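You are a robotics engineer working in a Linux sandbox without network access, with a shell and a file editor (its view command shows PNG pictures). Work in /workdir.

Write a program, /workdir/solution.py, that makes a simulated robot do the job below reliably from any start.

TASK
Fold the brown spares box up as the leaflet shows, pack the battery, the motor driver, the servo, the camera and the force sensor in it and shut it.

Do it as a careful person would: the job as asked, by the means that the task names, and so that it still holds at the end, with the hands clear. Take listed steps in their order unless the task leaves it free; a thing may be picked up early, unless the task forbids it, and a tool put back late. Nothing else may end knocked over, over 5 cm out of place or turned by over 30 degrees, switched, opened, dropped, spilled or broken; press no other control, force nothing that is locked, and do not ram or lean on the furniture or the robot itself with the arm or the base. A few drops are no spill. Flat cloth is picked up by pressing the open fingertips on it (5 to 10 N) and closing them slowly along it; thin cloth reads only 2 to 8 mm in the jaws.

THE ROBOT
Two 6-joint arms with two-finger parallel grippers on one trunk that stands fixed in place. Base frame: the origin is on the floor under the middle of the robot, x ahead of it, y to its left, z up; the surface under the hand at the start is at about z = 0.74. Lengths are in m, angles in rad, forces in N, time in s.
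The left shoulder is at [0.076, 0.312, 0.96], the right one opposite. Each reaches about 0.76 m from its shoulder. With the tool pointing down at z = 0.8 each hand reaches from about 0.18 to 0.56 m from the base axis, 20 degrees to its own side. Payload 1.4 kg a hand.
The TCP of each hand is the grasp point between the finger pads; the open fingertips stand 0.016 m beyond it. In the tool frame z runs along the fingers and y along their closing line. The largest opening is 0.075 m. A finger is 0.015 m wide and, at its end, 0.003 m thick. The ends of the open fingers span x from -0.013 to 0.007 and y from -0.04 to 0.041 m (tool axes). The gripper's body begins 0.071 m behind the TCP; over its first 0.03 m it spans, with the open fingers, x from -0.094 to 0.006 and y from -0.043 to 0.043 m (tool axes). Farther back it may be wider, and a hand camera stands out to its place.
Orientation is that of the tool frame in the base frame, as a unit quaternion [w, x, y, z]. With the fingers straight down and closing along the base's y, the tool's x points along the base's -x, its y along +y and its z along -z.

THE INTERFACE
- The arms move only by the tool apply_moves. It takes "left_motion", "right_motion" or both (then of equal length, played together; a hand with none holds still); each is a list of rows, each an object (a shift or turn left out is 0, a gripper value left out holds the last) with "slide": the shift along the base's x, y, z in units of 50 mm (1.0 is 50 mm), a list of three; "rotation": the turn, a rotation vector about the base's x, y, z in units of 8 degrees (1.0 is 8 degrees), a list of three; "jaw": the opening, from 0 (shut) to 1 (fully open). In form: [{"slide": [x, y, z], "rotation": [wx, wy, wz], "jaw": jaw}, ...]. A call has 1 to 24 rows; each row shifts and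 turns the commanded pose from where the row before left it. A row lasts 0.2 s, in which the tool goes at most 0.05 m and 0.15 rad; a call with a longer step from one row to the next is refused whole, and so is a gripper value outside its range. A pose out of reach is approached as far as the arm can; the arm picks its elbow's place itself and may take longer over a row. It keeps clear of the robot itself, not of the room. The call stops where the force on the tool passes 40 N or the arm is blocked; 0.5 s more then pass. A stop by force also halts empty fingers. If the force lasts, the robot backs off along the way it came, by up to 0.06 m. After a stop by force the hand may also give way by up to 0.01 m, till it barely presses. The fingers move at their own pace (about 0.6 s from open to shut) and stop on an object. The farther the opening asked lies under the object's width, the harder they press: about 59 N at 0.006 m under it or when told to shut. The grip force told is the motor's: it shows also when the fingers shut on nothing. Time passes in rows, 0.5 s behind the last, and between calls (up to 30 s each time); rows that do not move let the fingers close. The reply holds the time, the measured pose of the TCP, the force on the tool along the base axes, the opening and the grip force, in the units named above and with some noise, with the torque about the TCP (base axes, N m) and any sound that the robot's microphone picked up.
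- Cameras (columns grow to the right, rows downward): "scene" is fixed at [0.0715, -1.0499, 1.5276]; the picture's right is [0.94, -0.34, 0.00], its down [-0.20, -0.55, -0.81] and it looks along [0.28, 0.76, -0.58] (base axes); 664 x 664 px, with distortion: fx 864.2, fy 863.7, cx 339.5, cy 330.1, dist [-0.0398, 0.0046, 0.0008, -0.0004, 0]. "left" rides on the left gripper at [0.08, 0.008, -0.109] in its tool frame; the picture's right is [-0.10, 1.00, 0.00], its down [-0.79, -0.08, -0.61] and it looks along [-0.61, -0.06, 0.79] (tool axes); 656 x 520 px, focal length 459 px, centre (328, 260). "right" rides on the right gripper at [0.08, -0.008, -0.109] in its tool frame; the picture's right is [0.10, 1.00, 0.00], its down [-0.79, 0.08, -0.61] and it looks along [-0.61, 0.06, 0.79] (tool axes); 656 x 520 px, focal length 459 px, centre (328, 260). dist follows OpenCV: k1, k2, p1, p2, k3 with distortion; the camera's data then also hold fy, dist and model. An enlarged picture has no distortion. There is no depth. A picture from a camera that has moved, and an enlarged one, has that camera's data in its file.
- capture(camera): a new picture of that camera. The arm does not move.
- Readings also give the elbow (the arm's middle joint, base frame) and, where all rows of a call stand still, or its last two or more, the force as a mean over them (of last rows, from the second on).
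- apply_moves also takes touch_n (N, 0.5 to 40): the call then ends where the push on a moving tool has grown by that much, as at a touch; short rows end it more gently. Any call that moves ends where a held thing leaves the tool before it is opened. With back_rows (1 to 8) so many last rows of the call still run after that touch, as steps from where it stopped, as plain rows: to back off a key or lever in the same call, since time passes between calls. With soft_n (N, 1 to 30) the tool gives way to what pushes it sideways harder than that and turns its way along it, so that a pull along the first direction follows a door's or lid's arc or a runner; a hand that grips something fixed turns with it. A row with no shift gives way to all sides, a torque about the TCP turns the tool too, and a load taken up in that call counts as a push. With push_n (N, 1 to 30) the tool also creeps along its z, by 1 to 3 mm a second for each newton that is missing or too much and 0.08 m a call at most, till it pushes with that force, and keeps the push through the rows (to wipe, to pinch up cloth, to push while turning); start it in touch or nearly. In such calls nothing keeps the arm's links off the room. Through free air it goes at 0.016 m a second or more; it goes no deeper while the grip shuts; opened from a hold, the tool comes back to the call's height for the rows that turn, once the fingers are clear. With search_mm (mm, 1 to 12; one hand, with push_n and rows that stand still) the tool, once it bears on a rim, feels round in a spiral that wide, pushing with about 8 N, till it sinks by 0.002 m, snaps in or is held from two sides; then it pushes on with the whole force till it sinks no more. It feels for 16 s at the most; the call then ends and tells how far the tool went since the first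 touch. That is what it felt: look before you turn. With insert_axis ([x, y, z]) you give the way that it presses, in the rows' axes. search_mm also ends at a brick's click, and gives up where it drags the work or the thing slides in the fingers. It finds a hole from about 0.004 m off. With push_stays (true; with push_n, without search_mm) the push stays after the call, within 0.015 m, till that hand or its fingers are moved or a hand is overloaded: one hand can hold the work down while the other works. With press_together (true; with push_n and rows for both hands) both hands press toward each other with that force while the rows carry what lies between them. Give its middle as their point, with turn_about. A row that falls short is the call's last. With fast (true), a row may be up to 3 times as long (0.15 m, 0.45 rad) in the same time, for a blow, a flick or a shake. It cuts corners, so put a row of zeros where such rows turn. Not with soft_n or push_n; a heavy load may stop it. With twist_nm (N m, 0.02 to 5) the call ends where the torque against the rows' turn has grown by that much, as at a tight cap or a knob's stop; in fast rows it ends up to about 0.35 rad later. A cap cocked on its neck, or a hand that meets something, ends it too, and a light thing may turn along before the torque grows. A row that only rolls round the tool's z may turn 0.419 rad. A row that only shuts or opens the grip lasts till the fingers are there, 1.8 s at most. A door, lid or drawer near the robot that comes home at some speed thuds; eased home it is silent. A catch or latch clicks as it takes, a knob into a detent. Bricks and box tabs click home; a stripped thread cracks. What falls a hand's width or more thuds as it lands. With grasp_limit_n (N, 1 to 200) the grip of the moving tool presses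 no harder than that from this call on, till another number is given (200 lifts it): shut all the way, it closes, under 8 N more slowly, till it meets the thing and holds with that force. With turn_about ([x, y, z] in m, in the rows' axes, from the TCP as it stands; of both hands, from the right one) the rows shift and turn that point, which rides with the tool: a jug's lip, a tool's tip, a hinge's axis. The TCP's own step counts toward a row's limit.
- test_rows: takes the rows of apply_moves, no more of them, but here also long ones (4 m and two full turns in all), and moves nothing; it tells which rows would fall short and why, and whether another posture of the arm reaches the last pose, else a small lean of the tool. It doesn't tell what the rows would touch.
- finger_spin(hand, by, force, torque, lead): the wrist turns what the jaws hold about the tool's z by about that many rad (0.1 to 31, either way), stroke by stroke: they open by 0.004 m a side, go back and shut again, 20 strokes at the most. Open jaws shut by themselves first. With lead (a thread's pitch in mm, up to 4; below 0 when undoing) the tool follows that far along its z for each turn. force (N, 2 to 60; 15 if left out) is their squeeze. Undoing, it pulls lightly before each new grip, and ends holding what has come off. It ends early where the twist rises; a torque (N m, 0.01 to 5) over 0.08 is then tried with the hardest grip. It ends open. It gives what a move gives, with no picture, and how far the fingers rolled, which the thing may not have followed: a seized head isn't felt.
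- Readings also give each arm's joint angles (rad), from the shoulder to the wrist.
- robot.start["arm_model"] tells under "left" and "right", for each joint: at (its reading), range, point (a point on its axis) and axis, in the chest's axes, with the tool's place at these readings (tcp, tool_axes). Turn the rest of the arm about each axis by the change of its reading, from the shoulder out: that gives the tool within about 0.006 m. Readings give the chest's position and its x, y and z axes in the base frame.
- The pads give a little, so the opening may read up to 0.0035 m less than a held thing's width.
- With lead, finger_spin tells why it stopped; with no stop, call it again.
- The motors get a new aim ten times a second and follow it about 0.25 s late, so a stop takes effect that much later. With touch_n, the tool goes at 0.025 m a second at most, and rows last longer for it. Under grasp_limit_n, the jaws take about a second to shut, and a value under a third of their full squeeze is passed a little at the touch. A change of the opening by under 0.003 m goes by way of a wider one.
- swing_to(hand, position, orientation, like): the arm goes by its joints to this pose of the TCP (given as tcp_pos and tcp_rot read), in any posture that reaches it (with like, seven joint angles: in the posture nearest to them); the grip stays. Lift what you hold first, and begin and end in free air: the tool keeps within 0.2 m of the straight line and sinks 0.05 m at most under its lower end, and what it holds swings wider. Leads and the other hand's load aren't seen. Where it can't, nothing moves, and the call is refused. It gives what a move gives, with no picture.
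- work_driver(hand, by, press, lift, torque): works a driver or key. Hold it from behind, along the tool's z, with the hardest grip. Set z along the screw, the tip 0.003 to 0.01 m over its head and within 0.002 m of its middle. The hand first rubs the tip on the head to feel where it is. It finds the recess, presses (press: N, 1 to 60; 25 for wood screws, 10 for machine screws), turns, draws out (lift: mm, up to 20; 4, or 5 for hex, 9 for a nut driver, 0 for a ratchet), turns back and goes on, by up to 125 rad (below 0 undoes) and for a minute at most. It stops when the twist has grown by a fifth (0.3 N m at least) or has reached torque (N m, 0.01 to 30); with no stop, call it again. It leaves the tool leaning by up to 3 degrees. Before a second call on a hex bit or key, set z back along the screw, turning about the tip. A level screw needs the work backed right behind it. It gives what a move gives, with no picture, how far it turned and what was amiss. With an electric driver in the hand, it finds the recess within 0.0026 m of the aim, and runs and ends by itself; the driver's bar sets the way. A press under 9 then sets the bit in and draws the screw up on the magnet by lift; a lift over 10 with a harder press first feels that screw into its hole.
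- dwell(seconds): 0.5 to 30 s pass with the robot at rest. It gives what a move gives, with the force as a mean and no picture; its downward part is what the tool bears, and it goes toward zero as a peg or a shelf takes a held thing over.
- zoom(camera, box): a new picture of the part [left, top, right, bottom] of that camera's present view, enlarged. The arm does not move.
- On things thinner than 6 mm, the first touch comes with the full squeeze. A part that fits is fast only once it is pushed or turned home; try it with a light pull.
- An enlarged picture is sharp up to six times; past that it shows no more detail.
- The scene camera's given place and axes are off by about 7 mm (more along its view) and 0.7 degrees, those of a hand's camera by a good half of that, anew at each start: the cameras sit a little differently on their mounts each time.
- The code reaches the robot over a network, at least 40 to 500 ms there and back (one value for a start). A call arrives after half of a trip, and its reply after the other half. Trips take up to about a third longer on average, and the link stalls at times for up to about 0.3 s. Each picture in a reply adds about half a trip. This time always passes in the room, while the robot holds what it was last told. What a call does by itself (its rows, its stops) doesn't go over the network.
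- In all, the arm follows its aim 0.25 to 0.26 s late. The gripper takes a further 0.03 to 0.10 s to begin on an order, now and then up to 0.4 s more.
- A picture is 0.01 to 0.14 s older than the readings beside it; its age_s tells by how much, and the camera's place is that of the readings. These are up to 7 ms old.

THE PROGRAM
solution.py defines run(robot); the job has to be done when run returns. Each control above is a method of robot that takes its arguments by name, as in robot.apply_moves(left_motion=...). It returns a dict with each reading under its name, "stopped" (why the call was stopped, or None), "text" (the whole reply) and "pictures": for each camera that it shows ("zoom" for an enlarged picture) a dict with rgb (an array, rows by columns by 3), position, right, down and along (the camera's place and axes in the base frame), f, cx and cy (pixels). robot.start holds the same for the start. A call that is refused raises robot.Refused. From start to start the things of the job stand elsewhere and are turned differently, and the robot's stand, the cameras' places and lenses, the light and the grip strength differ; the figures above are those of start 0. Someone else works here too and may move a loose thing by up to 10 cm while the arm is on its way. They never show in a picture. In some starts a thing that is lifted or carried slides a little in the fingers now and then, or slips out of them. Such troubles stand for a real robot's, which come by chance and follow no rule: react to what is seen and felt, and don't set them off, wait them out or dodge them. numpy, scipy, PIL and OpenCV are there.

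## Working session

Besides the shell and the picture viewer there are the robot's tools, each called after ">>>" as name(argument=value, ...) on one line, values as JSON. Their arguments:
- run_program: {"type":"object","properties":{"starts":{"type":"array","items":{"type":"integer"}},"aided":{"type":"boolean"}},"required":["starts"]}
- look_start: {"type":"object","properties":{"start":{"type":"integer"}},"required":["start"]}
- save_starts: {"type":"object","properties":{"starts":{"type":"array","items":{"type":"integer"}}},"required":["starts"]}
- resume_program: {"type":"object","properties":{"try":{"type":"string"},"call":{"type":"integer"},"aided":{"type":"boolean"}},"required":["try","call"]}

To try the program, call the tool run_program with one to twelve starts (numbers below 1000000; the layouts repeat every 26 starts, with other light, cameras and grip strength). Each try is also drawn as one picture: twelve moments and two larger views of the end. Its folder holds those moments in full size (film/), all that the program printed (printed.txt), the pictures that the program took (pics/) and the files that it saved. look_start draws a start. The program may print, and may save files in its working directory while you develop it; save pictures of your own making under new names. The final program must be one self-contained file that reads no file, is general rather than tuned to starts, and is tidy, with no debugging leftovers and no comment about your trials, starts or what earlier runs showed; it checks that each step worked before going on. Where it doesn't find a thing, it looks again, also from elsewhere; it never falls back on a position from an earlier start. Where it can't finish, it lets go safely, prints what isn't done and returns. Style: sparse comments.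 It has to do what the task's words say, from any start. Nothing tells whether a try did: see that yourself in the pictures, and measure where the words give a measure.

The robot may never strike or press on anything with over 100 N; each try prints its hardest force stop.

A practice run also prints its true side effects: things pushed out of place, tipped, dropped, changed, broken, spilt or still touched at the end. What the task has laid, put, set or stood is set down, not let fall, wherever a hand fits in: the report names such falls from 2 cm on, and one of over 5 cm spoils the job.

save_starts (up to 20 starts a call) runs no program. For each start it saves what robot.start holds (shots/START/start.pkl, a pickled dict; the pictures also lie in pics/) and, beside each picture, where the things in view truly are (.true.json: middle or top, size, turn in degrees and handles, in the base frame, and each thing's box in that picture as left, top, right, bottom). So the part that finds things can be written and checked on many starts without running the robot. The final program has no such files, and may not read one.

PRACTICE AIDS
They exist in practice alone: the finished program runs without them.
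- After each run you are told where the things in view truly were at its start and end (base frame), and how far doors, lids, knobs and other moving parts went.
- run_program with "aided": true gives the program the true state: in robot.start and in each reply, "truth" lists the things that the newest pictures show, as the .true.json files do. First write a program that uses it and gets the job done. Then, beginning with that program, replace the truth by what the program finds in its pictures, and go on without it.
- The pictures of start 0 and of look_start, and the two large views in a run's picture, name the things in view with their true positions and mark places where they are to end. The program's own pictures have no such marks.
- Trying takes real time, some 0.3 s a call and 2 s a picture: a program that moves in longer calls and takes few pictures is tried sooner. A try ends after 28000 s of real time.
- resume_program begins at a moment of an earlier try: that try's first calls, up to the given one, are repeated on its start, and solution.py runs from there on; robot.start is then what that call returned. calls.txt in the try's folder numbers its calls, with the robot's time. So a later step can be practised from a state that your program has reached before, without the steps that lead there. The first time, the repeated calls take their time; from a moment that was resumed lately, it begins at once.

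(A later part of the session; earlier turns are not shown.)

```bash
cd /workdir && cat src/a_geom.py src/d_arm.py exp/rec.py exp/f9.py mk lg
```

```text
"""Folds the brown spares box, packs the five parts in it and shuts it."""
import contextlib
import itertools
import re

import cv2
import numpy as np
from scipy.optimize import least_squares

TABLE = 0.74
CARD = 0.003
ROW = 0.2


class Failed(Exception):
    pass


# Frames: 4 x 4 matrices, angles in degrees, mm() takes millimetres.

def unit(v):
    v = np.asarray(v, float)
    return v / (np.linalg.norm(v, axis=-1, keepdims=True) + 1e-12)


def dot(a, b):
    return np.sum(a * b, axis=-1)


def sind(deg):
    return np.sin(np.radians(deg))


def cosd(deg):
    return np.cos(np.radians(deg))


def atand(y, x):
    return np.degrees(np.arctan2(y, x))


def wrap(deg, period=360):
    return (deg + period / 2) % period - period / 2


def expm(w):
    return cv2.Rodrigues(np.array(w, float))[0]


def logm(R):
    v = np.array([R[2, 1] - R[1, 2], R[0, 2] - R[2, 0], R[1, 0] - R[0, 1]]) / 2
    s, c = np.linalg.norm(v), (np.trace(R) - 1) / 2
    if s < 1e-6:
        return v if c > 0 else cv2.Rodrigues(np.ascontiguousarray(R))[0].ravel()
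    return v * np.arctan2(s, c) / s


def frame(R=None, p=(0, 0, 0)):
    T = np.eye(4)
    if R is not None:
        T[:3, :3] = R
    T[:3, 3] = p
    return T


def shift(x=0.0, y=0.0, z=0.0):
    return frame(None, (x, y, z))


def mm(x=0.0, y=0.0, z=0.0):
    return frame(None, (x / 1000, y / 1000, z / 1000))


def turn(axis, deg):
    c, s = cosd(deg), sind(deg)
    i, j = (axis + 1) % 3, (axis + 2) % 3
    T = np.eye(4)
    T[i, i], T[i, j], T[j, i], T[j, j] = c, -s, s, c
    return T


def rx(deg):
    return turn(0, deg)


def ry(deg):
    return turn(1, deg)


def rz(deg):
    return turn(2, deg)


def inv(T):
    return frame(T[:3, :3].T, -T[:3, :3].T @ T[:3, 3])


def apply(T, points):
    return np.asarray(points, float) @ T[:3, :3].T + T[:3, 3]


def gap(A, B):
    return np.r_[B[:3, 3] - A[:3, 3], logm(B[:3, :3] @ A[:3, :3].T)]


def nudged(T, step):
    return frame(expm(step[3:]) @ T[:3, :3], T[:3, 3] + step[:3])


def blend(A, B, s):
    return nudged(A, s * gap(A, B))


def heading(T):
    return atand(T[1, 0], T[0, 0])


def on_table(x, y, yaw=0.0):
    return shift(x, y, TABLE) @ rz(yaw)


# The arms. Poses are those of the fingertips' middle, with the tool's axes.

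DOWN = ry(180)
TIP = mm(z=16)
LOW = np.array([-148, -88, 28, -88, -88, -118])
HIGH = np.array([148, 118, 175, 88, 88, 118])
STIFFNESS = np.array([250, 230, 190, 19, 19, 11])
SAG = np.array([0.04, 0.1, 0.3])
# Spread of the errors: joint zeros, shoulder place, camera place and turn, sag.
SPREAD = np.r_[[2.0] * 6, [0.008] * 3, [0.004] * 3, [0.008] * 3, 0.7 * SAG]
# Balls (x, y, z, radius) that cover a finger and the rest of the hand.
FINGER_BALLS = np.array([(0, 2, -6, 6), (2, 4, -16, 7), (-9, 2, -16, 6), (0, 6, -30, 9), (-16, 2, -30, 7), (-2, 9, -46, 12),
                         (-24, 3, -46, 9), (-4, 11, -68, 15), (-32, 6, -68, 14)])
HAND_BALLS = np.array([(-20, 25, -105, 25), (-20, -25, -105, 25), (-68, 25, -105, 25), (-68, -25, -105, 25),
                       (-44, 0, -145, 33), (-44, 0, -185, 38), (40, 0, -130, 10), (88, 0, -135, 18)])


class Stopped(Failed):
    pass


class OutOfReach(Failed):
    pass


def links(side, q):
    shoulder = shift(0.06, 0.3 * side, 0.96) @ rz(q[0]) @ shift(0.02) @ ry(q[1])
    elbow = shoulder @ shift(z=0.264) @ ry(q[2] - 90)
    wrist = elbow @ shift(0.245, 0, 0.06) @ ry(q[3])
    cross = wrist @ shift(0.074) @ rz(-q[4])
    return np.array([shoulder, elbow, wrist, cross, cross @ rx(q[5]) @ shift(0.1663, 0, -0.044) @ ry(90)])


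def joints(side, tcp):
    w = apply(tcp, (-0.044, 0, -0.1663)) - (0.06, 0.3 * side, 0.96)
    q0 = atand(w[1], w[0])
    local = rz(-q0) @ tcp
    z = local[:3, 2]
    pitch, q4 = atand(-z[2], z[0]), -atand(z[1], np.hypot(z[0], z[2]))
    y = (rz(q4) @ ry(-pitch) @ local)[:3, 1]
    r, h = np.hypot(w[0], w[1]) - 0.02 - 0.074 * cosd(pitch), w[2] + 0.074 * sind(pitch)
    a, b, d = 0.264, np.hypot(0.245, 0.06), np.hypot(r, h)
    q1 = atand(r, h) - np.degrees(np.arccos(np.clip((a * a + d * d - b * b) / (2 * a * d), -1, 1)))
    bend = np.degrees(np.arccos(np.clip((d * d - a * a - b * b) / (2 * a * b), -1, 1)))
    q2 = bend + atand(0.06, 0.245)
    return np.array([q0, q1, q2, pitch - q1 - q2 + 90, q4, atand(y[2], y[1])])


def sag_torques(side, q):
    r = links(side, np.r_[0, q[1:]])[:, 0, 3]
    places = np.array([(r[0] + r[1]) / 2, (r[1] + r[2]) / 2, r[3] + 0.45 * (r[3] - r[2])])
    return np.array([np.array([12.8, 8.8, 13.9])[i:] @ (places[i:] - r[i]) for i in range(3)])


def apart(balls, others):
    distance = np.linalg.norm(balls[:, None, :3] - others[None, :, :3], axis=2)
    return (distance - balls[:, None, 3] - others[None, :, 3]).min()


class Arm:
    def __init__(self, rig, name):
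        self.rig, self.name, self.side = rig, name, 1 if name == "left" else -1
        self.errors, self.bias = np.zeros(len(SPREAD)), np.zeros(3)
        self.mount = inv(self.read()) @ View(rig.robot.start["pictures"][name]).pose
        self.opening = min(75.0, self.width)
        self.restart()

    def restart(self):
        self.sent, self.goal, self.push, self.rows = self.read(), self.pose, np.zeros(3), []

    def resync(self):
        """At rest in free air the reading tells where the command stands, which a stop may have shifted."""
        lag = np.linalg.norm(gap(self.sent, self.read()) * (1, 1, 1, 0.1, 0.1, 0.1))
        if not self.push.any() and np.linalg.norm(self.force) < 12:
            self.sent = blend(self.sent, self.read(), 1 if lag > 0.009 else 0.15)

    def read(self):
        w, *v = self.rig.readings[f"{self.name}_tcp_rot"]
        return frame(expm(unit(v) * 2 * np.arctan2(np.linalg.norm(v), w)), self.rig.readings[f"{self.name}_tcp_pos"])

    @property
    def pose(self):
        return shift(*self.bias) @ self.true(self.read(), self.errors)

    @property
    def width(self):
        return self.rig.readings[f"{self.name}_grip_width"] * 1000

    @property
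    def force(self):
        return np.array(self.rig.readings[f"{self.name}_ft_force"])

    def drift(self, q, errors):
        return errors[:6] + np.r_[0, (SAG + errors[15:]) * sag_torques(self.side, q), 0, 0]

    def true(self, tcp, errors):
        q = joints(self.side, tcp)
        return shift(*errors[6:9]) @ links(self.side, q + self.drift(q, errors))[-1] @ TIP

    def camera(self, errors):
        return inv(TIP) @ nudged(self.mount, errors[9:15])

    def posture(self, pose):
        q = joints(self.side, shift(*-self.errors[6:9] - self.bias) @ pose @ inv(TIP))
        return q - self.drift(q, self.errors)

    def placed(self, q):
        return shift(*self.errors[6:9] + self.bias) @ links(self.side, q + self.drift(q, self.errors))[-1] @ TIP

    def believed(self, pose):
        return links(self.side, self.posture(pose))[-1] @ TIP

    def slack(self, pose):
        q = self.posture(pose)
        return min((q - LOW).min(), (HIGH - q).min(), (q[2] - LOW[2] - 5) / 2)

    def balls(self, pose, opening=None):
        finger = FINGER_BALLS + (0, (self.opening if opening is None else opening) / 2, 0, 0)
        hand = np.r_[finger, finger * (1, -1, 1, 1), HAND_BALLS] / 1000
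        _, elbow, wrist, _, _ = links(self.side, joints(self.side, pose @ inv(TIP)))
        forearm = np.r_[np.linspace(wrist[:3, 3], elbow[:3, 3], 5), [apply(wrist, (0.07, 0, 0.06))]]
        return np.r_[np.c_[apply(pose, hand[:, :3]), hand[:, 3]], np.c_[forearm, [0.042] * 6]]

    def order(self, pose, push):
        """The command that takes the tip to the pose and makes the soft joints push there."""
        q = self.posture(pose)
        if push.any():
            tips = np.array([(links(self.side, q + step)[-1] @ TIP)[:3, 3] for step in np.r_[[[0] * 6], np.eye(6) / 100]])
            q = q + np.degrees((tips[1:] - tips[0]) / np.radians(0.01) @ push / STIFFNESS)
        q[1] -= max(0, LOW[2] - q[2]) / 2
        return links(self.side, np.clip(q, LOW, HIGH))[-1]

    def to(self, *poses, speed=0.17, push=(0, 0, 0)):
        """Queues an eased motion through the poses; the push (N) builds up on the way to the first."""
        poses = [self.goal, *poses]
        pushes = np.r_[[self.push], np.broadcast_to(push, (len(poses) - 1, 3))]
        steps = np.array([gap(a, b) for a, b in zip(poses, poses[1:])])
        changes = [steps[:, :3] / speed, steps[:, 3:] / 0.66, np.diff(pushes, axis=0) / 60]
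        times = np.r_[0, np.cumsum(np.linalg.norm(changes, axis=2).max(0) + 1e-6)]
        pace = np.convolve(np.ones(int(np.ceil(times[-1] / ROW))), np.ones(1 + int(speed / 0.05)))
        for place in np.interp(np.cumsum(pace) / pace.sum() * times[-1], times, np.arange(len(poses))):
            i = min(int(place), len(steps) - 1)
            s = place - i
            self.rows.append((nudged(poses[i], s * steps[i]), (1 - s) * pushes[i] + s * pushes[i + 1], self.opening))
        self.goal, self.push = poses[-1], pushes[-1]
        return self

    def step(self, pose):
        self.goal = pose
        return self.wait(1)

    def land(self, pose):
        return self.to(mm(z=8) @ pose, speed=0.14).to(pose, speed=0.021)

    def press(self, newtons):
        return self.to(self.goal, speed=0.05, push=(0, 0, -newtons))

    def jaw(self, opening, rows=0):
        self.opening = float(np.clip(opening, 0, 75))
        return self.wait(rows)

    def wait(self, rows):
        self.rows += [(self.goal, self.push, self.opening)] * rows
        return self

    def go(self, **options):
        self.rig.play(**options)
        return self

    def take(self, count):
        rows = []
        for pose, push, opening in self.rows[:count]:
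            step = gap(self.sent, self.order(pose, push))
            step /= max(1, np.linalg.norm(step[:3]) / 0.049, np.linalg.norm(step[3:]) / 0.148)
            self.sent = nudged(self.sent, step)
            rows.append({"slide": (step[:3] / 0.05).tolist(), "rotation": (np.degrees(step[3:]) / 8).tolist(), "jaw": opening / 75})
        return rows

    def view(self):
        view = View(self.rig.robot.capture(camera=self.name)["pictures"][self.name])
        view.arm, view.tcp, view.opening = self, view.pose @ inv(self.mount), self.width
        self.aim(view)
        mate = self.rig.other(self)
        view.hide(mate.balls(mate.pose))
        return view

    def aim(self, view):
        tip = self.true(view.tcp, self.errors)
        view.pose = tip @ self.camera(self.errors)
        view.hide_hand(tip, view.opening)

    def trust(self, view):
        """Takes over where the fitted view says the tip is."""
        bias = gap(self.true(view.tcp, self.errors), view.pose @ inv(self.camera(self.errors)))[:3]
        self.goal, self.bias = shift(*bias - self.bias) @ self.goal, bias

    def tip_pixels(self, view, errors):
        tips = apply(inv(self.camera(errors)), [(0.006, s * (view.opening / 2000 + 0.0019), 0) for s in (-1, 1)])
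        return view.centre + view.focal * tips[:, :2] / tips[:, 2:]


class Rig:
    def __init__(self, robot):
        self.robot, self.readings, self.clicks = robot, {}, 0
        self.note(robot.start)
        self.left, self.right = self.arms = Arm(self, "left"), Arm(self, "right")

    def other(self, arm):
        return self.left if arm is self.right else self.right

    def note(self, reply):
        self.readings.update(reply, pictures=None)
        self.clicks += reply.get("text", "").count("click")

    def play(self, carrying=False, **options):
        """Runs what both arms have queued. Card easing in the jaws stops a call, too, but not the motion."""
        arms = [arm for arm in self.arms if arm.rows or arm.push.any()]
        left = max((len(arm.rows) for arm in arms), default=0)
        for arm in arms:
            arm.wait(left - len(arm.rows))
        while left:
            count = int(np.ceil(left / np.ceil(left / 24)))
            reply = self.robot.apply_moves(**{f"{arm.name}_motion": arm.take(count) for arm in arms}, **options)
            self.note(reply)
            trouble = reply["stopped"] or "hand out of reach" in reply["text"] and "an arm fell short"
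            eased = re.search(r"row (\d+).*held thing left", reply["text"])
            if trouble and (carrying or not eased):
                for arm in self.arms:
                    arm.restart()
                raise Stopped(trouble)
            count = max(1, int(eased[1])) if eased else count
            left -= count
            for arm in self.arms:
                arm.rows, arm.sent = arm.rows[count:], arm.read() if eased else arm.sent

    def rest(self, seconds):
        self.note(self.robot.dwell(seconds=seconds))

    def calibrate(self, groups):
        """Fits the arms' errors to groups of (box pose, fitted views) and returns the corrected box poses."""
        size = len(SPREAD)
        noise = np.diag(np.r_[[0.0006] * 3, [0.002] * 3] ** 2)
        whiten = {view: np.linalg.inv(np.linalg.cholesky(view.covariance[:6, :6] + noise)) for _, views in groups for view in views}

        def corrected(x):
            return [shift(*move[:2] / 20) @ pose @ rz(10 * move[2]) for (pose, _), move in zip(groups, x[2 * size:].reshape(-1, 3))]

        def misses(x):
            errors = dict(zip(self.arms, x[:2 * size].reshape(2, -1) * SPREAD))
            result = []
            for (_, views), pose in zip(groups, corrected(x)):
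                for view in views:
                    arm = view.arm
                    camera = arm.true(view.tcp, errors[arm]) @ arm.camera(errors[arm])
                    result += [*whiten[view] @ gap(camera, pose @ view.in_box)]
                    for seen, due in zip(view.tips, arm.tip_pixels(view, errors[arm])):
                        result += [] if seen is None else [*(seen - due) / 0.7]
            return np.r_[x, 2.5 * np.arcsinh(np.array(result) / 2.5)]

        guess = np.r_[self.left.errors / SPREAD, self.right.errors / SPREAD, np.zeros(3 * len(groups))]
        x = least_squares(misses, guess, method="lm", ftol=1e-3).x
        for arm, errors in zip(self.arms, x[:2 * size].reshape(2, -1) * SPREAD):
            arm.errors, arm.bias = errors, np.zeros(3)
            arm.goal = arm.true(arm.sent, errors)
        return corrected(x)




import pickle as _pk, builtins as _bi, traceback as _tb
np.set_printoptions(precision=2,suppress=True,linewidth=200)
_LOG=open('log.txt','w')
def print(*a,**k):
    _bi.print(*a,**k,file=_LOG); _LOG.flush()
def _f(v): return ','.join(f'{x:.0f}' for x in v)
def _tn(n): return n[17:].replace('lid wing','wing').replace('lid flap','flap')
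def _ab(n): return n if ' ' not in n else ''.join(w[0] for w in n.split())
class Rec:
    def __init__(s,robot):
        s._r=robot; s.start=robot.start; s.Refused=robot.Refused; s.log=[]; s.n=0; s.ang={}; s.shown={}; s.box=None; s._add('start',{},robot.start)
    def _add(s,name,kw,r):
        d={k:v for k,v in r.items() if k!='pictures'}
        d['pictures']={c:{k:v for k,v in p.items() if k!='rgb'} for c,p in r.get('pictures',{}).items()}
        s.log.append((name,kw,d)); s.reply=r
        s.fresh=[_tn(t['name']) for t in r.get('truth',[])]
        for t in r.get('truth',[]):
            if 'now' in t and t['name'].startswith('brown'): s.ang[_tn(t['name'])]=t['now']
            if t['name']=='brown spares box': s.box=t
        if name in('apply_moves','dwell'):
            ex=[l for l in r['text'].split('\n') if not l.startswith(('left_','right_','chest','t:','left joints','right joints','stops so far'))]
            if ex: print('   !!',s.n,ex)
    def news(s):
        o=[f"box {_f(np.r_[np.array(s.box['centre'][:2])*1e3,s.box['yaw']])}"+(f"/tilt{s.box['tilt']}" if s.box['tilt'] else '')] if s.box else []
        for k,v in s.ang.items():
            if abs(v-s.shown.get(k,0))>0.9: s.shown[k]=v;o.append(f'{_ab(k)}={v:.0f}')
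        return ' '.join(o)
    def __getattr__(s,name):
        f=getattr(s._r,name)
        def g(**kw):
            r=f(**kw); s.n+=1; s._add(name,kw,r); return r
        return g
_play=Rig.play
def _p(s,**k):
    arms=[a for a in s.arms if a.rows]
    try: _play(s,**k)
    finally:
        B=inv(_BOX[0].pose) if _BOX else np.eye(4)
        print(f"#{s.robot.n} t{s.readings['t']:.0f}",*[f"{a.name[0]} {_f((B@a.goal)[:3,3]*1e3)} d {_f((B@a.pose-B@a.goal)[:3,3]*1e3)} F {_f(B[:3,:3]@a.force)} w{a.width:.1f}"+(f' LIM{a.slack(a.goal):.0f}' if a.slack(a.goal)<0 else '') for a in arms],'|',s.robot.news())
        if _BENCH:
            f=_io.BytesIO();_P(f).dump(_BENCH[0]);_STATES[s.robot.n]=f.getvalue()
Rig.play=_p
import io as _io, base64 as _b64
_STATES={};_BENCH=[]
class _P(_pk.Pickler):
    def persistent_id(s,o):
        if isinstance(o,Rec): return 'robot'
        if isinstance(o,type) and globals().get(o.__name__) is o and o.__module__==Rig.__module__: return o.__name__
class _U(_pk.Unpickler):
    def persistent_load(s,k): return _ROB[0] if k=='robot' else globals()[k]
_binit=Bench.__init__
def _bi2(s,r): _binit(s,r);_BENCH[:]=[s]
Bench.__init__=_bi2
def resumed(robot):
    b=_U(_io.BytesIO(_b64.b64decode(_STATE))).load();_BENCH[:]=[b];_BOX[:]=[b.box];robot.n=_CALL;b.rig.readings=dict(robot.start)
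    return b
_FITS=[];_BOX=[];_ROB=[]
_fit=Box.fit
def _ft(s,view,*a,**k):
    un=[n for n in NAMES if s.doubt[n]>2.5]; p0=view.pose
    pre=(s.pose,dict(s.angle),dict(s.doubt))
    due,found=_fit(s,view,*a,**k);_BOX[:]=[s];R=_ROB[0]
    if len(a)<3:
        _FITS.append(dict(n=R.n,i=len(R.log)-1,pre=pre,cam0=p0,args=a,post=(s.pose,dict(s.angle),dict(s.doubt)),cam=view.pose,free=np.packbits(view.free),truth=dict(R.ang),fresh=R.fresh,box=R.box))
    if len(a)<3: print(f"  #{R.n} fit {found.sum():.0f}/{due.sum():.0f} box {_f(s.pose[:2,3]*1e3)},{heading(s.pose):.1f} cam {_f(gap(p0,view.pose)*1e3)}",*[f"{_ab(n)}={s.angle[n]:.0f}~{s.doubt[n]:.0f}"+(f"({R.ang[n]:.0f})" if n in R.fresh else '') for n in NAMES[1:] if n in un or n in R.fresh and not (s.locked and n in FRONT) and abs(s.angle[n]-R.ang[n])>4])
    return due,found
Box.fit=_ft
_conf=Bench.confirm
def _cf(s,arm):
    _conf(s,arm)
    if globals().get('WATCH'): s.scene()
Bench.confirm=_cf
_run=run
def run(robot):
    R=Rec(robot);_ROB[:]=[R]
    try: _run(R)
    except Exception:
        print(_tb.format_exc())
    finally: _pk.dump(R.log,open('log.pkl','wb'));_pk.dump(_STATES,open('states.pkl','wb'));_pk.dump(_FITS,open('fits.pkl','wb'))
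def run(robot):
    b=resumed(robot)
    try:
        b.shut()
        b.look(b.right)
        b.scene()
        b.rig.rest(5)
    except Failed as e: print('FAILED',e)
    b.left.wait(1).go()


#!/bin/bash
# mk NAME [RUNDIRPREFIX CALL]
cat src/[a-y]_*.py exp/$1.py exp/rec.py > solution.py
[ -n "$2" ] && python3 - <<P >> solution.py
import pickle,glob,base64
S=pickle.load(open(glob.glob('runs/$2*')[0]+'/states.pkl','rb'))
print('_CALL=$3;_STATE=',base64.b64encode(S[$3]))
P
python3 -m py_compile solution.py
#!/bin/bash
d=$(ls -d runs/${1}* | tail -1); tac $d/log.txt | awk '!(/ fit / && $1==p){print} {p=(/ fit /?$1:"")}' | tac | cut -c1-200 | tail -n ${2:-200}
```

```bash
cd /workdir && cat src/b_view.py src/c_box.py
```

```text
# Pictures

FINGER = np.array([(7, 0, 1), (7, 3, 1), (-6, 0, 1), (-6, 3, 1), (7, 22, -55), (7, 22, -95), (7, 0, -95), (-62, 0, -95)])


def sample(image, uv):
    flat = (np.reshape(uv, (len(uv), -1, 2)) - 0.5).astype(np.float32)
    return cv2.remap(image, flat, None, cv2.INTER_LINEAR).reshape(np.shape(uv)[:-1] + image.shape[2:])


def blur(image, sigma):
    return cv2.GaussianBlur(image.astype(np.float32), (0, 0), sigma)


def grow(mask, radius):
    disc = cv2.getStructuringElement(cv2.MORPH_ELLIPSE, (2 * abs(radius) + 1,) * 2)
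    return (cv2.dilate if radius > 0 else cv2.erode)(mask.astype(np.uint8), disc) > 0


class View:
    """A white-balanced picture with its camera's pose and the part of it that the fingers leave free."""

    def __init__(self, picture):
        rgb = np.ascontiguousarray(picture["rgb"], np.uint8)
        self.focal = np.array([picture["f"], picture.get("fy", picture["f"])], float)
        self.centre = np.array([picture["cx"], picture["cy"]], float)
        if picture.get("dist") is not None:
            lens = np.r_[np.c_[np.diag(self.focal), self.centre], [[0, 0, 1]]]
            rgb = cv2.undistort(rgb, lens, np.array(picture["dist"], float))
        u, _, v = np.linalg.svd(np.c_[picture["right"], picture["down"], picture["along"]])
        self.pose = frame(u @ v, picture["position"])
        rgb = blur(rgb, 0.8) + 1
        level = rgb.mean(2)
        grey = (np.ptp(rgb, axis=2) < 0.2 * level) & (level > 70) & (level < 245)
        cast = np.median(rgb[grey] / level[grey, None], axis=0) if grey.sum() > 2000 else 1
        self.rgb = (rgb / cast).astype(np.float32)
        red, green, blue = np.moveaxis(self.rgb, 2, 0)
        self.level = self.rgb.mean(2)
        self.warmth = red - blue
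        self.hue = (green - blue) / np.maximum(self.warmth, 1)
        self.tint = self.warmth / self.level
        self.brown = (self.tint > 0.25) & (self.tint < 0.95) & (self.hue > 0.35) & (self.hue < 0.76) & (self.warmth > 14)
        self.free = np.zeros(level.shape, bool)
        self.free[3:-3, 3:-3] = True

    def project(self, points):
        p = apply(inv(self.pose), points)
        return self.centre + self.focal * p[..., :2] / np.maximum(p[..., 2:], 0.005)

    def on_plane(self, uv, z):
        rays = np.insert((uv - self.centre) / self.focal, 2, 1, axis=-1) @ self.pose[:3, :3].T
        return self.pose[:3, 3] + rays * (z - self.pose[2, 3]) / np.minimum(rays[..., 2:], -0.05)

    def shows(self, uv):
        return sample(self.free.astype(np.float32), uv) > 0.99

    def outline(self, points, hull=True):
        corners = np.clip((self.project(points) - 0.5) * 8, -1e6, 1e6).astype(np.int32)
        return cv2.fillPoly(np.zeros(self.free.shape, np.uint8), [cv2.convexHull(corners) if hull else corners], 1, shift=3) > 0

    def hide_hand(self, tip, opening):
        for side in (1, -1):
            finger = (FINGER + (0, opening / 2, 0)) * (1, side, 1) / 1000
            self.free &= ~grow(self.outline(apply(tip, finger)), 5)
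        body = np.array(list(itertools.product((-95, 12), (-90, 90), (-80, -120)))) / 1000
        self.free &= ~self.outline(apply(tip, body))

    def hide(self, balls):
        covered = np.zeros(self.free.shape, np.uint8)
        for ball, depth in zip(balls, apply(inv(self.pose), balls[:, :3])[:, 2]):
            pixel = self.project(ball[:3])
            if depth > 0.03 and np.abs(pixel).max() < 3000:
                cv2.circle(covered, tuple(map(int, pixel)), int(self.focal[0] * (1.2 * ball[3] + 0.003) / depth), 1, -1)
        self.free &= covered == 0

    def fingertip(self, guess):
        """Pixel of the fingertip near the guess, or None where its ground is not plain and light."""
        left, top = int(guess[0]) - 45, int(guess[1]) - 45
        red = cv2.resize(self.rgb[top:top + 100, left:left + 90, 0], None, fx=4, fy=4, interpolation=cv2.INTER_CUBIC)
        dark, light = np.percentile(red[-40:], 10), np.percentile(red[:160], 30)
        _, parts = cv2.connectedComponents((red < (dark + light) / 2).astype(np.uint8))
        if light < 1.6 * dark or not parts[-1].any():
            return None
        finger = parts == np.argmax(np.bincount(parts[-1])[1:]) + 1
        widths = finger.sum(1) / 4
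        row = np.argmax(widths >= 2.5)
        if not 4 < row < 315 or not 23 < widths[row + 80] < 33 or not 8 < widths[row + 24] < 16:
            return None
        return np.array([left + (np.nonzero(finger[row:row + 8])[1].mean() + 0.5) / 4, top + row / 4])


# The blank, in mm from the middle of its base, y toward the lid.

class Panel:
    def __init__(self, name, parent, hinge, facing, outline):
        self.name, self.parent = name, parent
        self.hinge = mm(*hinge) @ rz(facing)
        self.outline = np.array(outline, float)
        if cv2.contourArea(self.outline.astype(np.float32), oriented=True) < 0:
            self.outline = self.outline[::-1]
        self.width = ((self.outline - hinge) @ self.hinge[:2, 0]).max()


def symmetric(*half):
    return list(half) + [(-x, y) for x, y in half[::-1]]


def cut_blank():
    panels = [
        Panel("base", None, (0, 0), 0, symmetric((91.5, -86.5), (91.5, 86.5))),
        Panel("front wall", "base", (0, -86.5), -90, symmetric((93, -134.5), (93, -92), (91.5, -86.5))),
        Panel("wall top", "front wall", (0, -134.5), -90, symmetric((89, -141.4), (89, -134.5))),
        Panel("inner wall", "wall top", (0, -141.4), -90,
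              symmetric((33, -187.5), (35, -190.5), (67, -190.5), (68.5, -187.5), (86.3, -187.5), (89, -141.4))),
        Panel("back wall", "base", (0, 86.5), 90, symmetric((91.5, 86.5), (91.5, 134.5))),
        Panel("lid", "back wall", (0, 134.5), 90, symmetric((87.3, 134.5), (87.3, 297.7))),
        Panel("flap", "lid", (0, 297.7), 90, symmetric((82, 297.7), (70.5, 337.5))),
    ]
    for side, s in (("right", 1), ("left", -1)):
        for name, parent, (x, y), facing, outline in (
            ("side", "base", (91.5, 0), 90 - 90 * s, [(91.5, -83.3), (139.5, -83.3), (139.5, 83.3), (91.5, 83.3)]),
            ("front ear", f"{side} side", (116, -83.3), -90,
             [(95, -83.3), (95, -143.3), (128, -143.3), (137.6, -123.7), (137.6, -83.3)]),
            ("back ear", f"{side} side", (116, 83.3), 90,
             [(95, 83.3), (137.6, 83.3), (137.6, 119), (128, 138.5), (95, 138.5)]),
            ("wing", "lid", (87.3, 230), 90 - 90 * s,
             [(87.3, 141), (95, 142.3), (102, 147.5), (110, 157), (118, 168), (127, 185), (127, 275.5), (87.3, 291)]),
        ):
            panels.append(Panel(f"{side} {name}", parent, (s * x, y), facing, np.array(outline) * (s, 1)))
    return {panel.name: panel for panel in panels}


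PANELS = cut_blank()
PANELS["inner wall"].width -= 3
NAMES = list(PANELS)
SLOTS = [np.array([(x, -82.6), (x, -77.6), (x + 37, -77.6), (x + 37, -82.6)]) for x in (-69, 32)]
SHEET_CORNER, SHEET_SCALE = np.array([-150, -200]), 4


def draw_sheet():
    sheet = np.full((550 * SHEET_SCALE, 300 * SHEET_SCALE), 255, np.uint8)
    for number, outline in [*enumerate(panel.outline for panel in PANELS.values()), *((255, slot) for slot in SLOTS)]:
        corners = np.round(((outline - SHEET_CORNER) * SHEET_SCALE - 0.5) * 8).astype(np.int32)
        cv2.fillPoly(sheet, [corners], number, shift=3)
    return sheet


SHEET = draw_sheet()


def panel_at(flat):
    cell = np.clip((flat[..., :2] * 1000 - SHEET_CORNER) * SHEET_SCALE, 0, np.array(SHEET.shape[::-1]) - 1).astype(int)
    return SHEET[cell[..., 1], cell[..., 0]]


def trace_rims():
    rows = []
    for number, outline in [*enumerate(panel.outline for panel in PANELS.values()), *((0, slot) for slot in SLOTS)]:
        for a, b in zip(outline, np.roll(outline, -1, axis=0)):
            count = int(np.linalg.norm(b - a) / 4.5)
            dx, dy = unit(b - a)
            rows += [(number, *(a + (b - a) * (i + 0.5) / count) / 1000, 0, dy, -dx, 0) for i in range(count)]
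    rows = np.array(rows)
    return rows[:, 0].astype(int), rows[:, 1:4], rows[:, 4:]


def chain(name):
    return chain(PANELS[name].parent) + [name] if PANELS[name].parent else []


RIM_PANEL, RIM, RIM_OUT = trace_rims()
RIM_NEXT = panel_at(RIM + 0.0008 * RIM_OUT)
RIM_CUT = RIM_NEXT == 255
FRONT = ("front wall", "wall top", "inner wall")
FRONT_EARS = ("left front ear", "right front ear")
RIM_COVERED = (np.isin(RIM_PANEL, [NAMES.index(name) for name in ("base", "inner wall", *FRONT_EARS)]) & RIM_CUT)
OUTLINE, ON_CARD, SCORED, FAINT = range(4)
CARRIES = np.array([[hinge in chain(name) for hinge in NAMES] for name in NAMES])
GRID = np.array([(x, y, 0) for x in range(-135, 136, 10) for y in range(-185, 336, 10)]) / 1000
GRID = GRID[panel_at(GRID) < 255]


class Box:
    """Pose and crease angles of the blank, kept up to date by fitting its edges to pictures."""

    locked = False

    def __init__(self, pose):
        self.pose = pose
        self.angle = dict.fromkeys(NAMES, 0.0)
        self.doubt = dict.fromkeys(NAMES, 0.1)
        self.unseen = set()

    def expect(self, name, angle, doubt):
        self.angle[name], self.doubt[name] = angle, doubt
        (self.unseen.add if doubt > 2.5 else self.unseen.discard)(name)

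    def lock(self):
        self.locked = True
        for name in (*FRONT, *FRONT_EARS, "left side", "right side"):
            self.expect(name, 90, 0.1)

    def middle(self, name):
        return apply(self.frame(name), np.r_[PANELS[name].outline.mean(0) / 1000, 0])

    def frames(self, changed=()):
        angle = {**self.angle, **dict(changed)}
        frames = {None: self.pose @ shift(z=CARD / 2)}
        for name, panel in PANELS.items():
            frames[name] = frames[panel.parent] @ panel.hinge @ ry(-angle[name]) @ inv(panel.hinge)
        return np.array([frames[name] for name in NAMES])

    def frame(self, name, changed=()):
        return self.frames(changed)[NAMES.index(name)]

    def hinge(self, name):
        """Frame on a crease: x toward the unfolded panel, z to the side that it folds to."""
        return self.frame(PANELS[name].parent) @ PANELS[name].hinge

    def cloud(self, changed=(), without=()):
        flat, owner = np.r_[GRID, RIM[::2]], np.r_[panel_at(GRID), RIM_PANEL[::2]]
        T = self.frames(changed)[owner]
        points = np.einsum("nij,nj->ni", T[:, :3, :3], flat) + T[:, :3, 3]
        return points[~np.isin(owner, [NAMES.index(name) for name in without])]

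    def edges(self, view, changed=(), among=None):
        """Edge points that the view should show: panel, point, pixel, normal, width in pixels, kind."""
        frames, eye = self.frames(changed), view.pose[:3, 3]
        index = np.arange(len(RIM)) if among is None else np.flatnonzero(among[RIM_PANEL])
        owner, T, cut = RIM_PANEL[index], frames[RIM_PANEL[index]], RIM_CUT[index]
        middle = np.einsum("nij,nj->ni", T[:, :3, :3], RIM[index]) + T[:, :3, 3]
        out, face = np.einsum("nij,nj->ni", T[:, :3, :3], RIM_OUT[index]), T[:, :3, 2]
        sight = unit(eye - middle)
        along, facing = np.cross(face, out), dot(face, sight)
        across = unit(np.cross(along, sight))
        across *= np.sign(dot(across, out))[:, None]
        other = np.where(cut, owner, RIM_NEXT[index])
        next_face = frames[other, :3, 2]
        scored = (other > owner) & (facing > 0.3) & (dot(next_face, sight) > 0.1)
        corner = (face + next_face) / np.maximum(1 + dot(face, next_face), 0.5)[:, None]
        lift = CARD / 2 * np.where((cut | scored)[:, None], corner * np.sign(facing)[:, None], across)
        point = middle + lift
        uv = view.project(point)
        normal = unit((view.project(point + 0.001 * along) - uv)[:, ::-1] * (1, -1))
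        normal *= np.sign(dot(normal, view.project(point + 0.001 * across) - uv))[:, None]
        far = np.where(cut[:, None], middle - lift, point + 0.004 * out * scored[:, None])
        band = np.maximum(dot(view.project(far) - uv, normal), 0)
        beyond = middle + across * (np.abs(dot(lift, across)) + 0.001)[:, None]
        hidden, backed = np.zeros((2, len(index)), bool)
        for number, panel in enumerate(frames):
            source, targets = apply(inv(panel), eye), apply(inv(panel), [point, beyond])
            reach = source[2] / (source[2] - targets[..., 2:] + 1e-12)
            hit = (panel_at(source + reach * (targets - source)) == number) & (owner != number) & (reach[..., 0] > 0)
            hidden |= hit[0] & (reach[0, :, 0] < 1)
            backed |= hit[1]
        kind = np.select([scored, ~backed, band > 1], [SCORED, OUTLINE, ON_CARD], FAINT)
        keep = ~hidden & (cut | (kind != FAINT)) & ((np.abs(facing) > 0.04) | (band > 3))
        keep &= ~(scored & np.isin(other, [NAMES.index("wall top"), NAMES.index("inner wall")]))
        keep &= ~(RIM_COVERED[index] & self.locked)
        if among is not None:
            keep &= scored | among[other]
        keep &= view.shows(uv) & view.shows(uv + normal * (band[:, None] + 3))
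        return [values[keep] for values in (np.minimum(owner, other), point, uv, normal, band, kind)]

    @staticmethod
    def contrast(view, uv, normal, band, kind, reach):
        """How much each place along each normal looks like a scored line, or like an edge with its fluted cut face."""
        steps = np.arange(-reach, reach + 1)[None, :, None, None]
        beside = np.linspace(-7.5, 7.5, 6)[None, None, :, None] * (normal[:, ::-1] * (1, -1))[:, None, None]

        def read(image, *offsets):
            places = (uv[:, None, None] + (steps + np.reshape(offset, (-1, 1, 1, 1))) * normal[:, None, None] for offset in offsets)
            return np.array([sample(image, place + beside) for place in places])

        inside, face, end, outside = read(view.warmth, -1.5, 1.5, band - 1.5, band + 1.5).mean(3)
        drop = 0.6 * (inside - face) + np.where(kind == ON_CARD, -0.5, 0.4)[:, None] * (end - outside)
        lines = read(view.level, -3, 0.3 * band, 0.7 * band, band + 3)
        flutes = np.tensordot((-0.5, 0.5, 0.5, -0.5), lines.std(3) / (lines.mean(3) + 20), 1)
        wide = np.clip(band[:, None] / 3 - 1, 0, 1)
        edge = np.minimum(drop / (np.maximum(inside, 0) + 15) + wide * flutes, 1.03 - wide + 3 * flutes)
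        shades = lines.mean(3)
        step = np.abs(shades[0] - shades[3]) - 0.5 * np.abs(shades[0] + shades[3] - shades[1] - shades[2])
        edge = np.maximum(edge, np.minimum(1.5 * step / (shades[0] + 20), 0.25) * ((kind != OUTLINE) & (band < 3))[:, None])
        left, middle, right = read(view.level, -band, 0, band).mean(3)
        valley = np.minimum((left + right) / 2 - middle, 2 * (np.minimum(left, right) - middle)) / (middle + 1)
        shown = view.shows(uv[:, None] + steps[..., 0] * normal[:, None])
        return shown * np.where((kind == SCORED)[:, None], 2.8 * valley * (inside > 14) * (valley < 0.2), edge)

    def sure(self):
        return CARRIES @ np.array([self.doubt[name] > 2.5 for name in NAMES]) == 0

    def search_pose(self, view, spread, swing):
        opened = {name: min(angle, 60) for name, angle in self.angle.items() if self.doubt[name] > 2.5}
        _, point, _, normal, _, kind = self.edges(view, opened, self.sure())
        if len(kind) < 10:
            return
        card = blur(view.brown & view.free, 4) / (blur(view.free, 4) + 1e-3)
        slope = -10 * np.dstack(np.gradient(card)[::-1]) * view.free[..., None]
        dark = cv2.morphologyEx(blur(np.log(view.level), 2.5), cv2.MORPH_BLACKHAT, np.ones((21, 21), np.uint8))
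        features = np.dstack([slope, np.clip(dark / 0.06 - 0.4, 0, 0.8) * (card > 0.6) * view.free]).astype(np.float32)
        due = np.c_[normal * (kind == OUTLINE)[:, None], np.choose(kind, (0.5, 1, 1, 0.5))]
        steps = np.arange(-int(spread / 0.003), int(spread / 0.003) + 1) * 0.003
        moves = np.array([(x, y, 0) for x in steps for y in steps])
        best, few = (0, self.pose), slice(None, None, 1 + len(kind) // 150)
        for yaw in np.arange(-int(swing / 1.5), int(swing / 1.5) + 1) * 1.5:
            turned = apply(self.pose @ rz(yaw) @ inv(self.pose), point[few])
            score = dot(sample(features, view.project(turned + moves[:, None])), due[few]).sum(1)
            score *= 1 - 0.1 * dot(moves, moves) / spread ** 2 - 0.1 * (yaw / swing) ** 2
            if score.max() > best[0]:
                best = (score.max(), shift(*moves[score.argmax()]) @ self.pose @ rz(yaw))
        self.pose = best[1]

    def search_angle(self, view, name, taken):
        """Tries all angles of a doubtful crease on the edges not taken yet and returns whether one stands out."""
        expected, number = self.angle[name], NAMES.index(name)
        tried = np.arange(-40 if "ear" in name else -6, 135, 2.0)
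        if name == "wall top" or self.doubt[name] < 5:
            tried = expected + np.arange(-3, 3.1, 0.25) * self.doubt[name]
        scores = -0.3 * np.log1p(((tried - expected) / self.doubt[name]) ** 2 / 2)
        for i, angle in enumerate(tried):
            owner, _, uv, normal, band, kind = self.edges(view, {name: angle}, CARRIES[:, number])
            if len(owner):
                seen = np.clip(self.contrast(view, uv, normal, band, kind, 3).max(1), 0, 0.3) - 0.13
                seen = np.where(sample(taken, uv) > 0.5, np.minimum(seen, 0.03), seen)
                scores[i] += np.where((owner == number) & (kind != FAINT), seen, np.maximum(seen, 0))[kind != SCORED].sum()
        self.angle[name] = tried[np.argmax(scores)]
        return scores.max() > scores[np.abs(tried - self.angle[name]) > 15].max(initial=-9) + 0.6

    def fit(self, view, spread=0.02, swing=6, camera=(0.002, 0.4), reaches=(12, 8, 5, 4, 3, 3)):
        """Fits box and camera to the view. Returns, for each panel, how many edge points were due and found."""
        if spread > 0.004:
            self.search_pose(view, spread, swing)
        doubts = np.array([self.doubt[name] for name in NAMES])
        sigma = np.r_[[camera[0]] * 3, np.radians([camera[1]] * 3), spread, spread, np.radians(np.r_[swing, doubts])]
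        moved, view.ambiguous = np.zeros(len(sigma)), []
        if doubts.max() > 2.5:
            self.refine(view, sigma, moved, reaches[:3], self.sure())
            taken = np.zeros(view.free.shape, np.float32)
            for _, _, uv, normal, _, kind in zip(*self.edges(view, among=self.sure())):
                ends = [tuple(map(int, uv + side * normal[::-1] * (1, -1))) for side in (-7, 7)]
                cv2.line(taken, *ends, int(kind == OUTLINE), 7)
            view.ambiguous = [name for name in NAMES if self.doubt[name] > 2.5 and not self.search_angle(view, name, taken)]
        due, found, view.covariance = self.refine(view, sigma, moved, reaches)
        for name, doubt in zip(NAMES, np.degrees(np.sqrt(np.diag(view.covariance)[9:]))):
            self.doubt[name] = min(self.doubt[name], max(doubt, 1.0))
        return due, found

    def silhouette(self, view):
        shape = np.zeros(view.free.shape, bool)
        for panel, T in zip(PANELS.values(), self.frames()):
            for z in (-CARD / 2, CARD / 2):
                shape |= view.outline(apply(T, np.insert(panel.outline / 1000, 2, z, axis=1)), hull=False)
        return shape

    def track(self, view, spread, swing):
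        """Fits to the view, searching more widely if need be. Returns whether the fit is to be believed."""
        before, tries, suspects = (self.pose, view.pose, dict(self.angle), dict(self.doubt)), [], []
        _, patches = cv2.connectedComponents(grow(view.brown, -2).astype(np.uint8))
        for reach, turning, doubting in ((spread, swing, False), (max(spread, 0.05), max(swing, 12), False), (0.03, 8, True)):
            self.pose, view.pose, self.angle = before[0], before[1], dict(before[2])
            self.doubt = {name: 10 if doubting and name in suspects else doubt for name, doubt in before[3].items()}
            due, found = self.fit(view, reach, turning)
            shape, bare = self.silhouette(view), (np.abs(view.tint) < 0.12) & (view.level > 100)
            wrong = grow(view.free & np.where(shape, bare, (patches > 0) & np.isin(patches, patches[shape])), -3).sum() / 4000
            score = found.sum() / (due.sum() + 5) - min(wrong, 0.25)
            seen = found @ CARRIES >= np.maximum(6, 0.5 * due @ CARRIES)
            tries.append((score - 0.01 * len(tries), seen, view.ambiguous, self.pose, view.pose, self.angle, self.doubt))
            amiss = ((found < 0.5 * due - 5) | (score < 0.7)) & [before[3][name] > 0.5 for name in NAMES]
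            suspects += itertools.compress(NAMES, amiss)
            if score > 0.85 and not amiss.any():
                break
        score, seen, ambiguous, *state = max(tries, key=lambda entry: entry[0])
        view.score = score, len(tries)
        self.pose, view.pose, self.angle, self.doubt = state if score > 0.52 else before
        for name, shown in zip(NAMES, seen & (score > 0.52)):
            if not shown:
                self.angle[name] = before[2][name]
            if shown and self.doubt[name] < 5 and not set(chain(name)[-1 - ("ear" in name):]) & set(ambiguous):
                self.unseen.discard(name)
            else:
                self.doubt[name] = before[3][name]
        return score > 0.52

    def refine(self, view, sigma, moved, reaches, among=None):
        due, found, weight = np.zeros(len(NAMES)), np.zeros(len(NAMES)), np.diag(sigma ** -2.0)
        for reach in reaches:
            owner, point, uv, normal, band, kind = self.edges(view, among=among)
            if len(owner) < 8:
                break
            contrast = self.contrast(view, uv, normal, band, kind, reach + 1)
            steps = np.arange(-reach, reach + 1)
            peak = np.argmax(contrast[:, 1:-1] * (1 - 0.4 * (steps / reach) ** 2), axis=1)
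            before, top, after = (contrast[np.arange(len(peak)), peak + i] for i in range(3))
            miss = steps[peak] + np.clip((after - before) / (2 * np.maximum(2 * top - before - after, 1e-3)), -1, 1)
            trust = np.where(kind >= SCORED, 0.25, 0.5) * np.clip(top / 0.15 - 0.7, 0, 1) / (1 + (miss / (0.45 * reach)) ** 2) ** 2
            pull = np.stack([dot(view.project(point + 1e-4 * axis) - uv, normal) for axis in np.eye(3)], axis=1) / 1e-4
            hinges = self.frames() @ np.array([panel.hinge for panel in PANELS.values()])
            folds = -dot(np.cross(point[:, None] - hinges[:, :3, 3], pull[:, None]), hinges[:, :3, 1]) * CARRIES[owner]
            J = np.c_[-pull, -np.cross(point - view.pose[:3, 3], pull),
                      pull[:, :2], np.cross(point - self.pose[:3, 3], pull)[:, 2], folds]
            weight = J.T @ (trust[:, None] * J) + np.diag(sigma ** -2.0)
            step = np.linalg.solve(weight, J.T @ (trust * miss) - moved / sigma ** 2)
            moved += step
            view.pose = nudged(view.pose, step[:6])
            self.pose = shift(*step[6:8]) @ self.pose @ rz(np.degrees(step[8]))
            for name, change in zip(NAMES, np.degrees(step[9:])):
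                self.angle[name] += change
            met = (top > 0.13) & (np.abs(miss) < 2 + (kind == SCORED))
            due, found = (np.bincount(owner[counted], minlength=len(NAMES)) for counted in (met | (kind != FAINT), met))
        return due, found, np.linalg.inv(weight)


def find_blank(views):
    """Rough pose of the flat blank from the brown in the views, and how well it fits."""
    cell, half = 0.005, 75
    ground = np.stack(np.meshgrid(np.arange(-0.2, 1.15, cell), np.arange(-0.8, 0.8, cell), [TABLE + CARD]), axis=-1)[:, :, 0]
    votes = np.zeros(ground.shape[:2], np.float32)
    for view in views:
        bare = ~view.brown & (view.level > 90)
        votes += sample((view.free * (view.brown - 0.6 * bare)).astype(np.float32), view.project(ground))
    votes = np.clip(votes, -0.8, 1)
    steps = np.arange(-half, half + 1) * cell
    patch = np.stack(np.meshgrid(steps, steps, [0]), axis=-1)[:, :, 0]
    best = (-1, None)
    for yaw in range(-180, 180, 3):
        shape = (panel_at(apply(rz(-yaw), patch)) < 255).astype(np.float32)
        _, score, _, (column, row) = cv2.minMaxLoc(cv2.matchTemplate(votes, shape / shape.sum(), cv2.TM_CCORR))
        if score > best[0]:
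            best = (score, on_table(*ground[row + half, column + half, :2], yaw))
    return best
```

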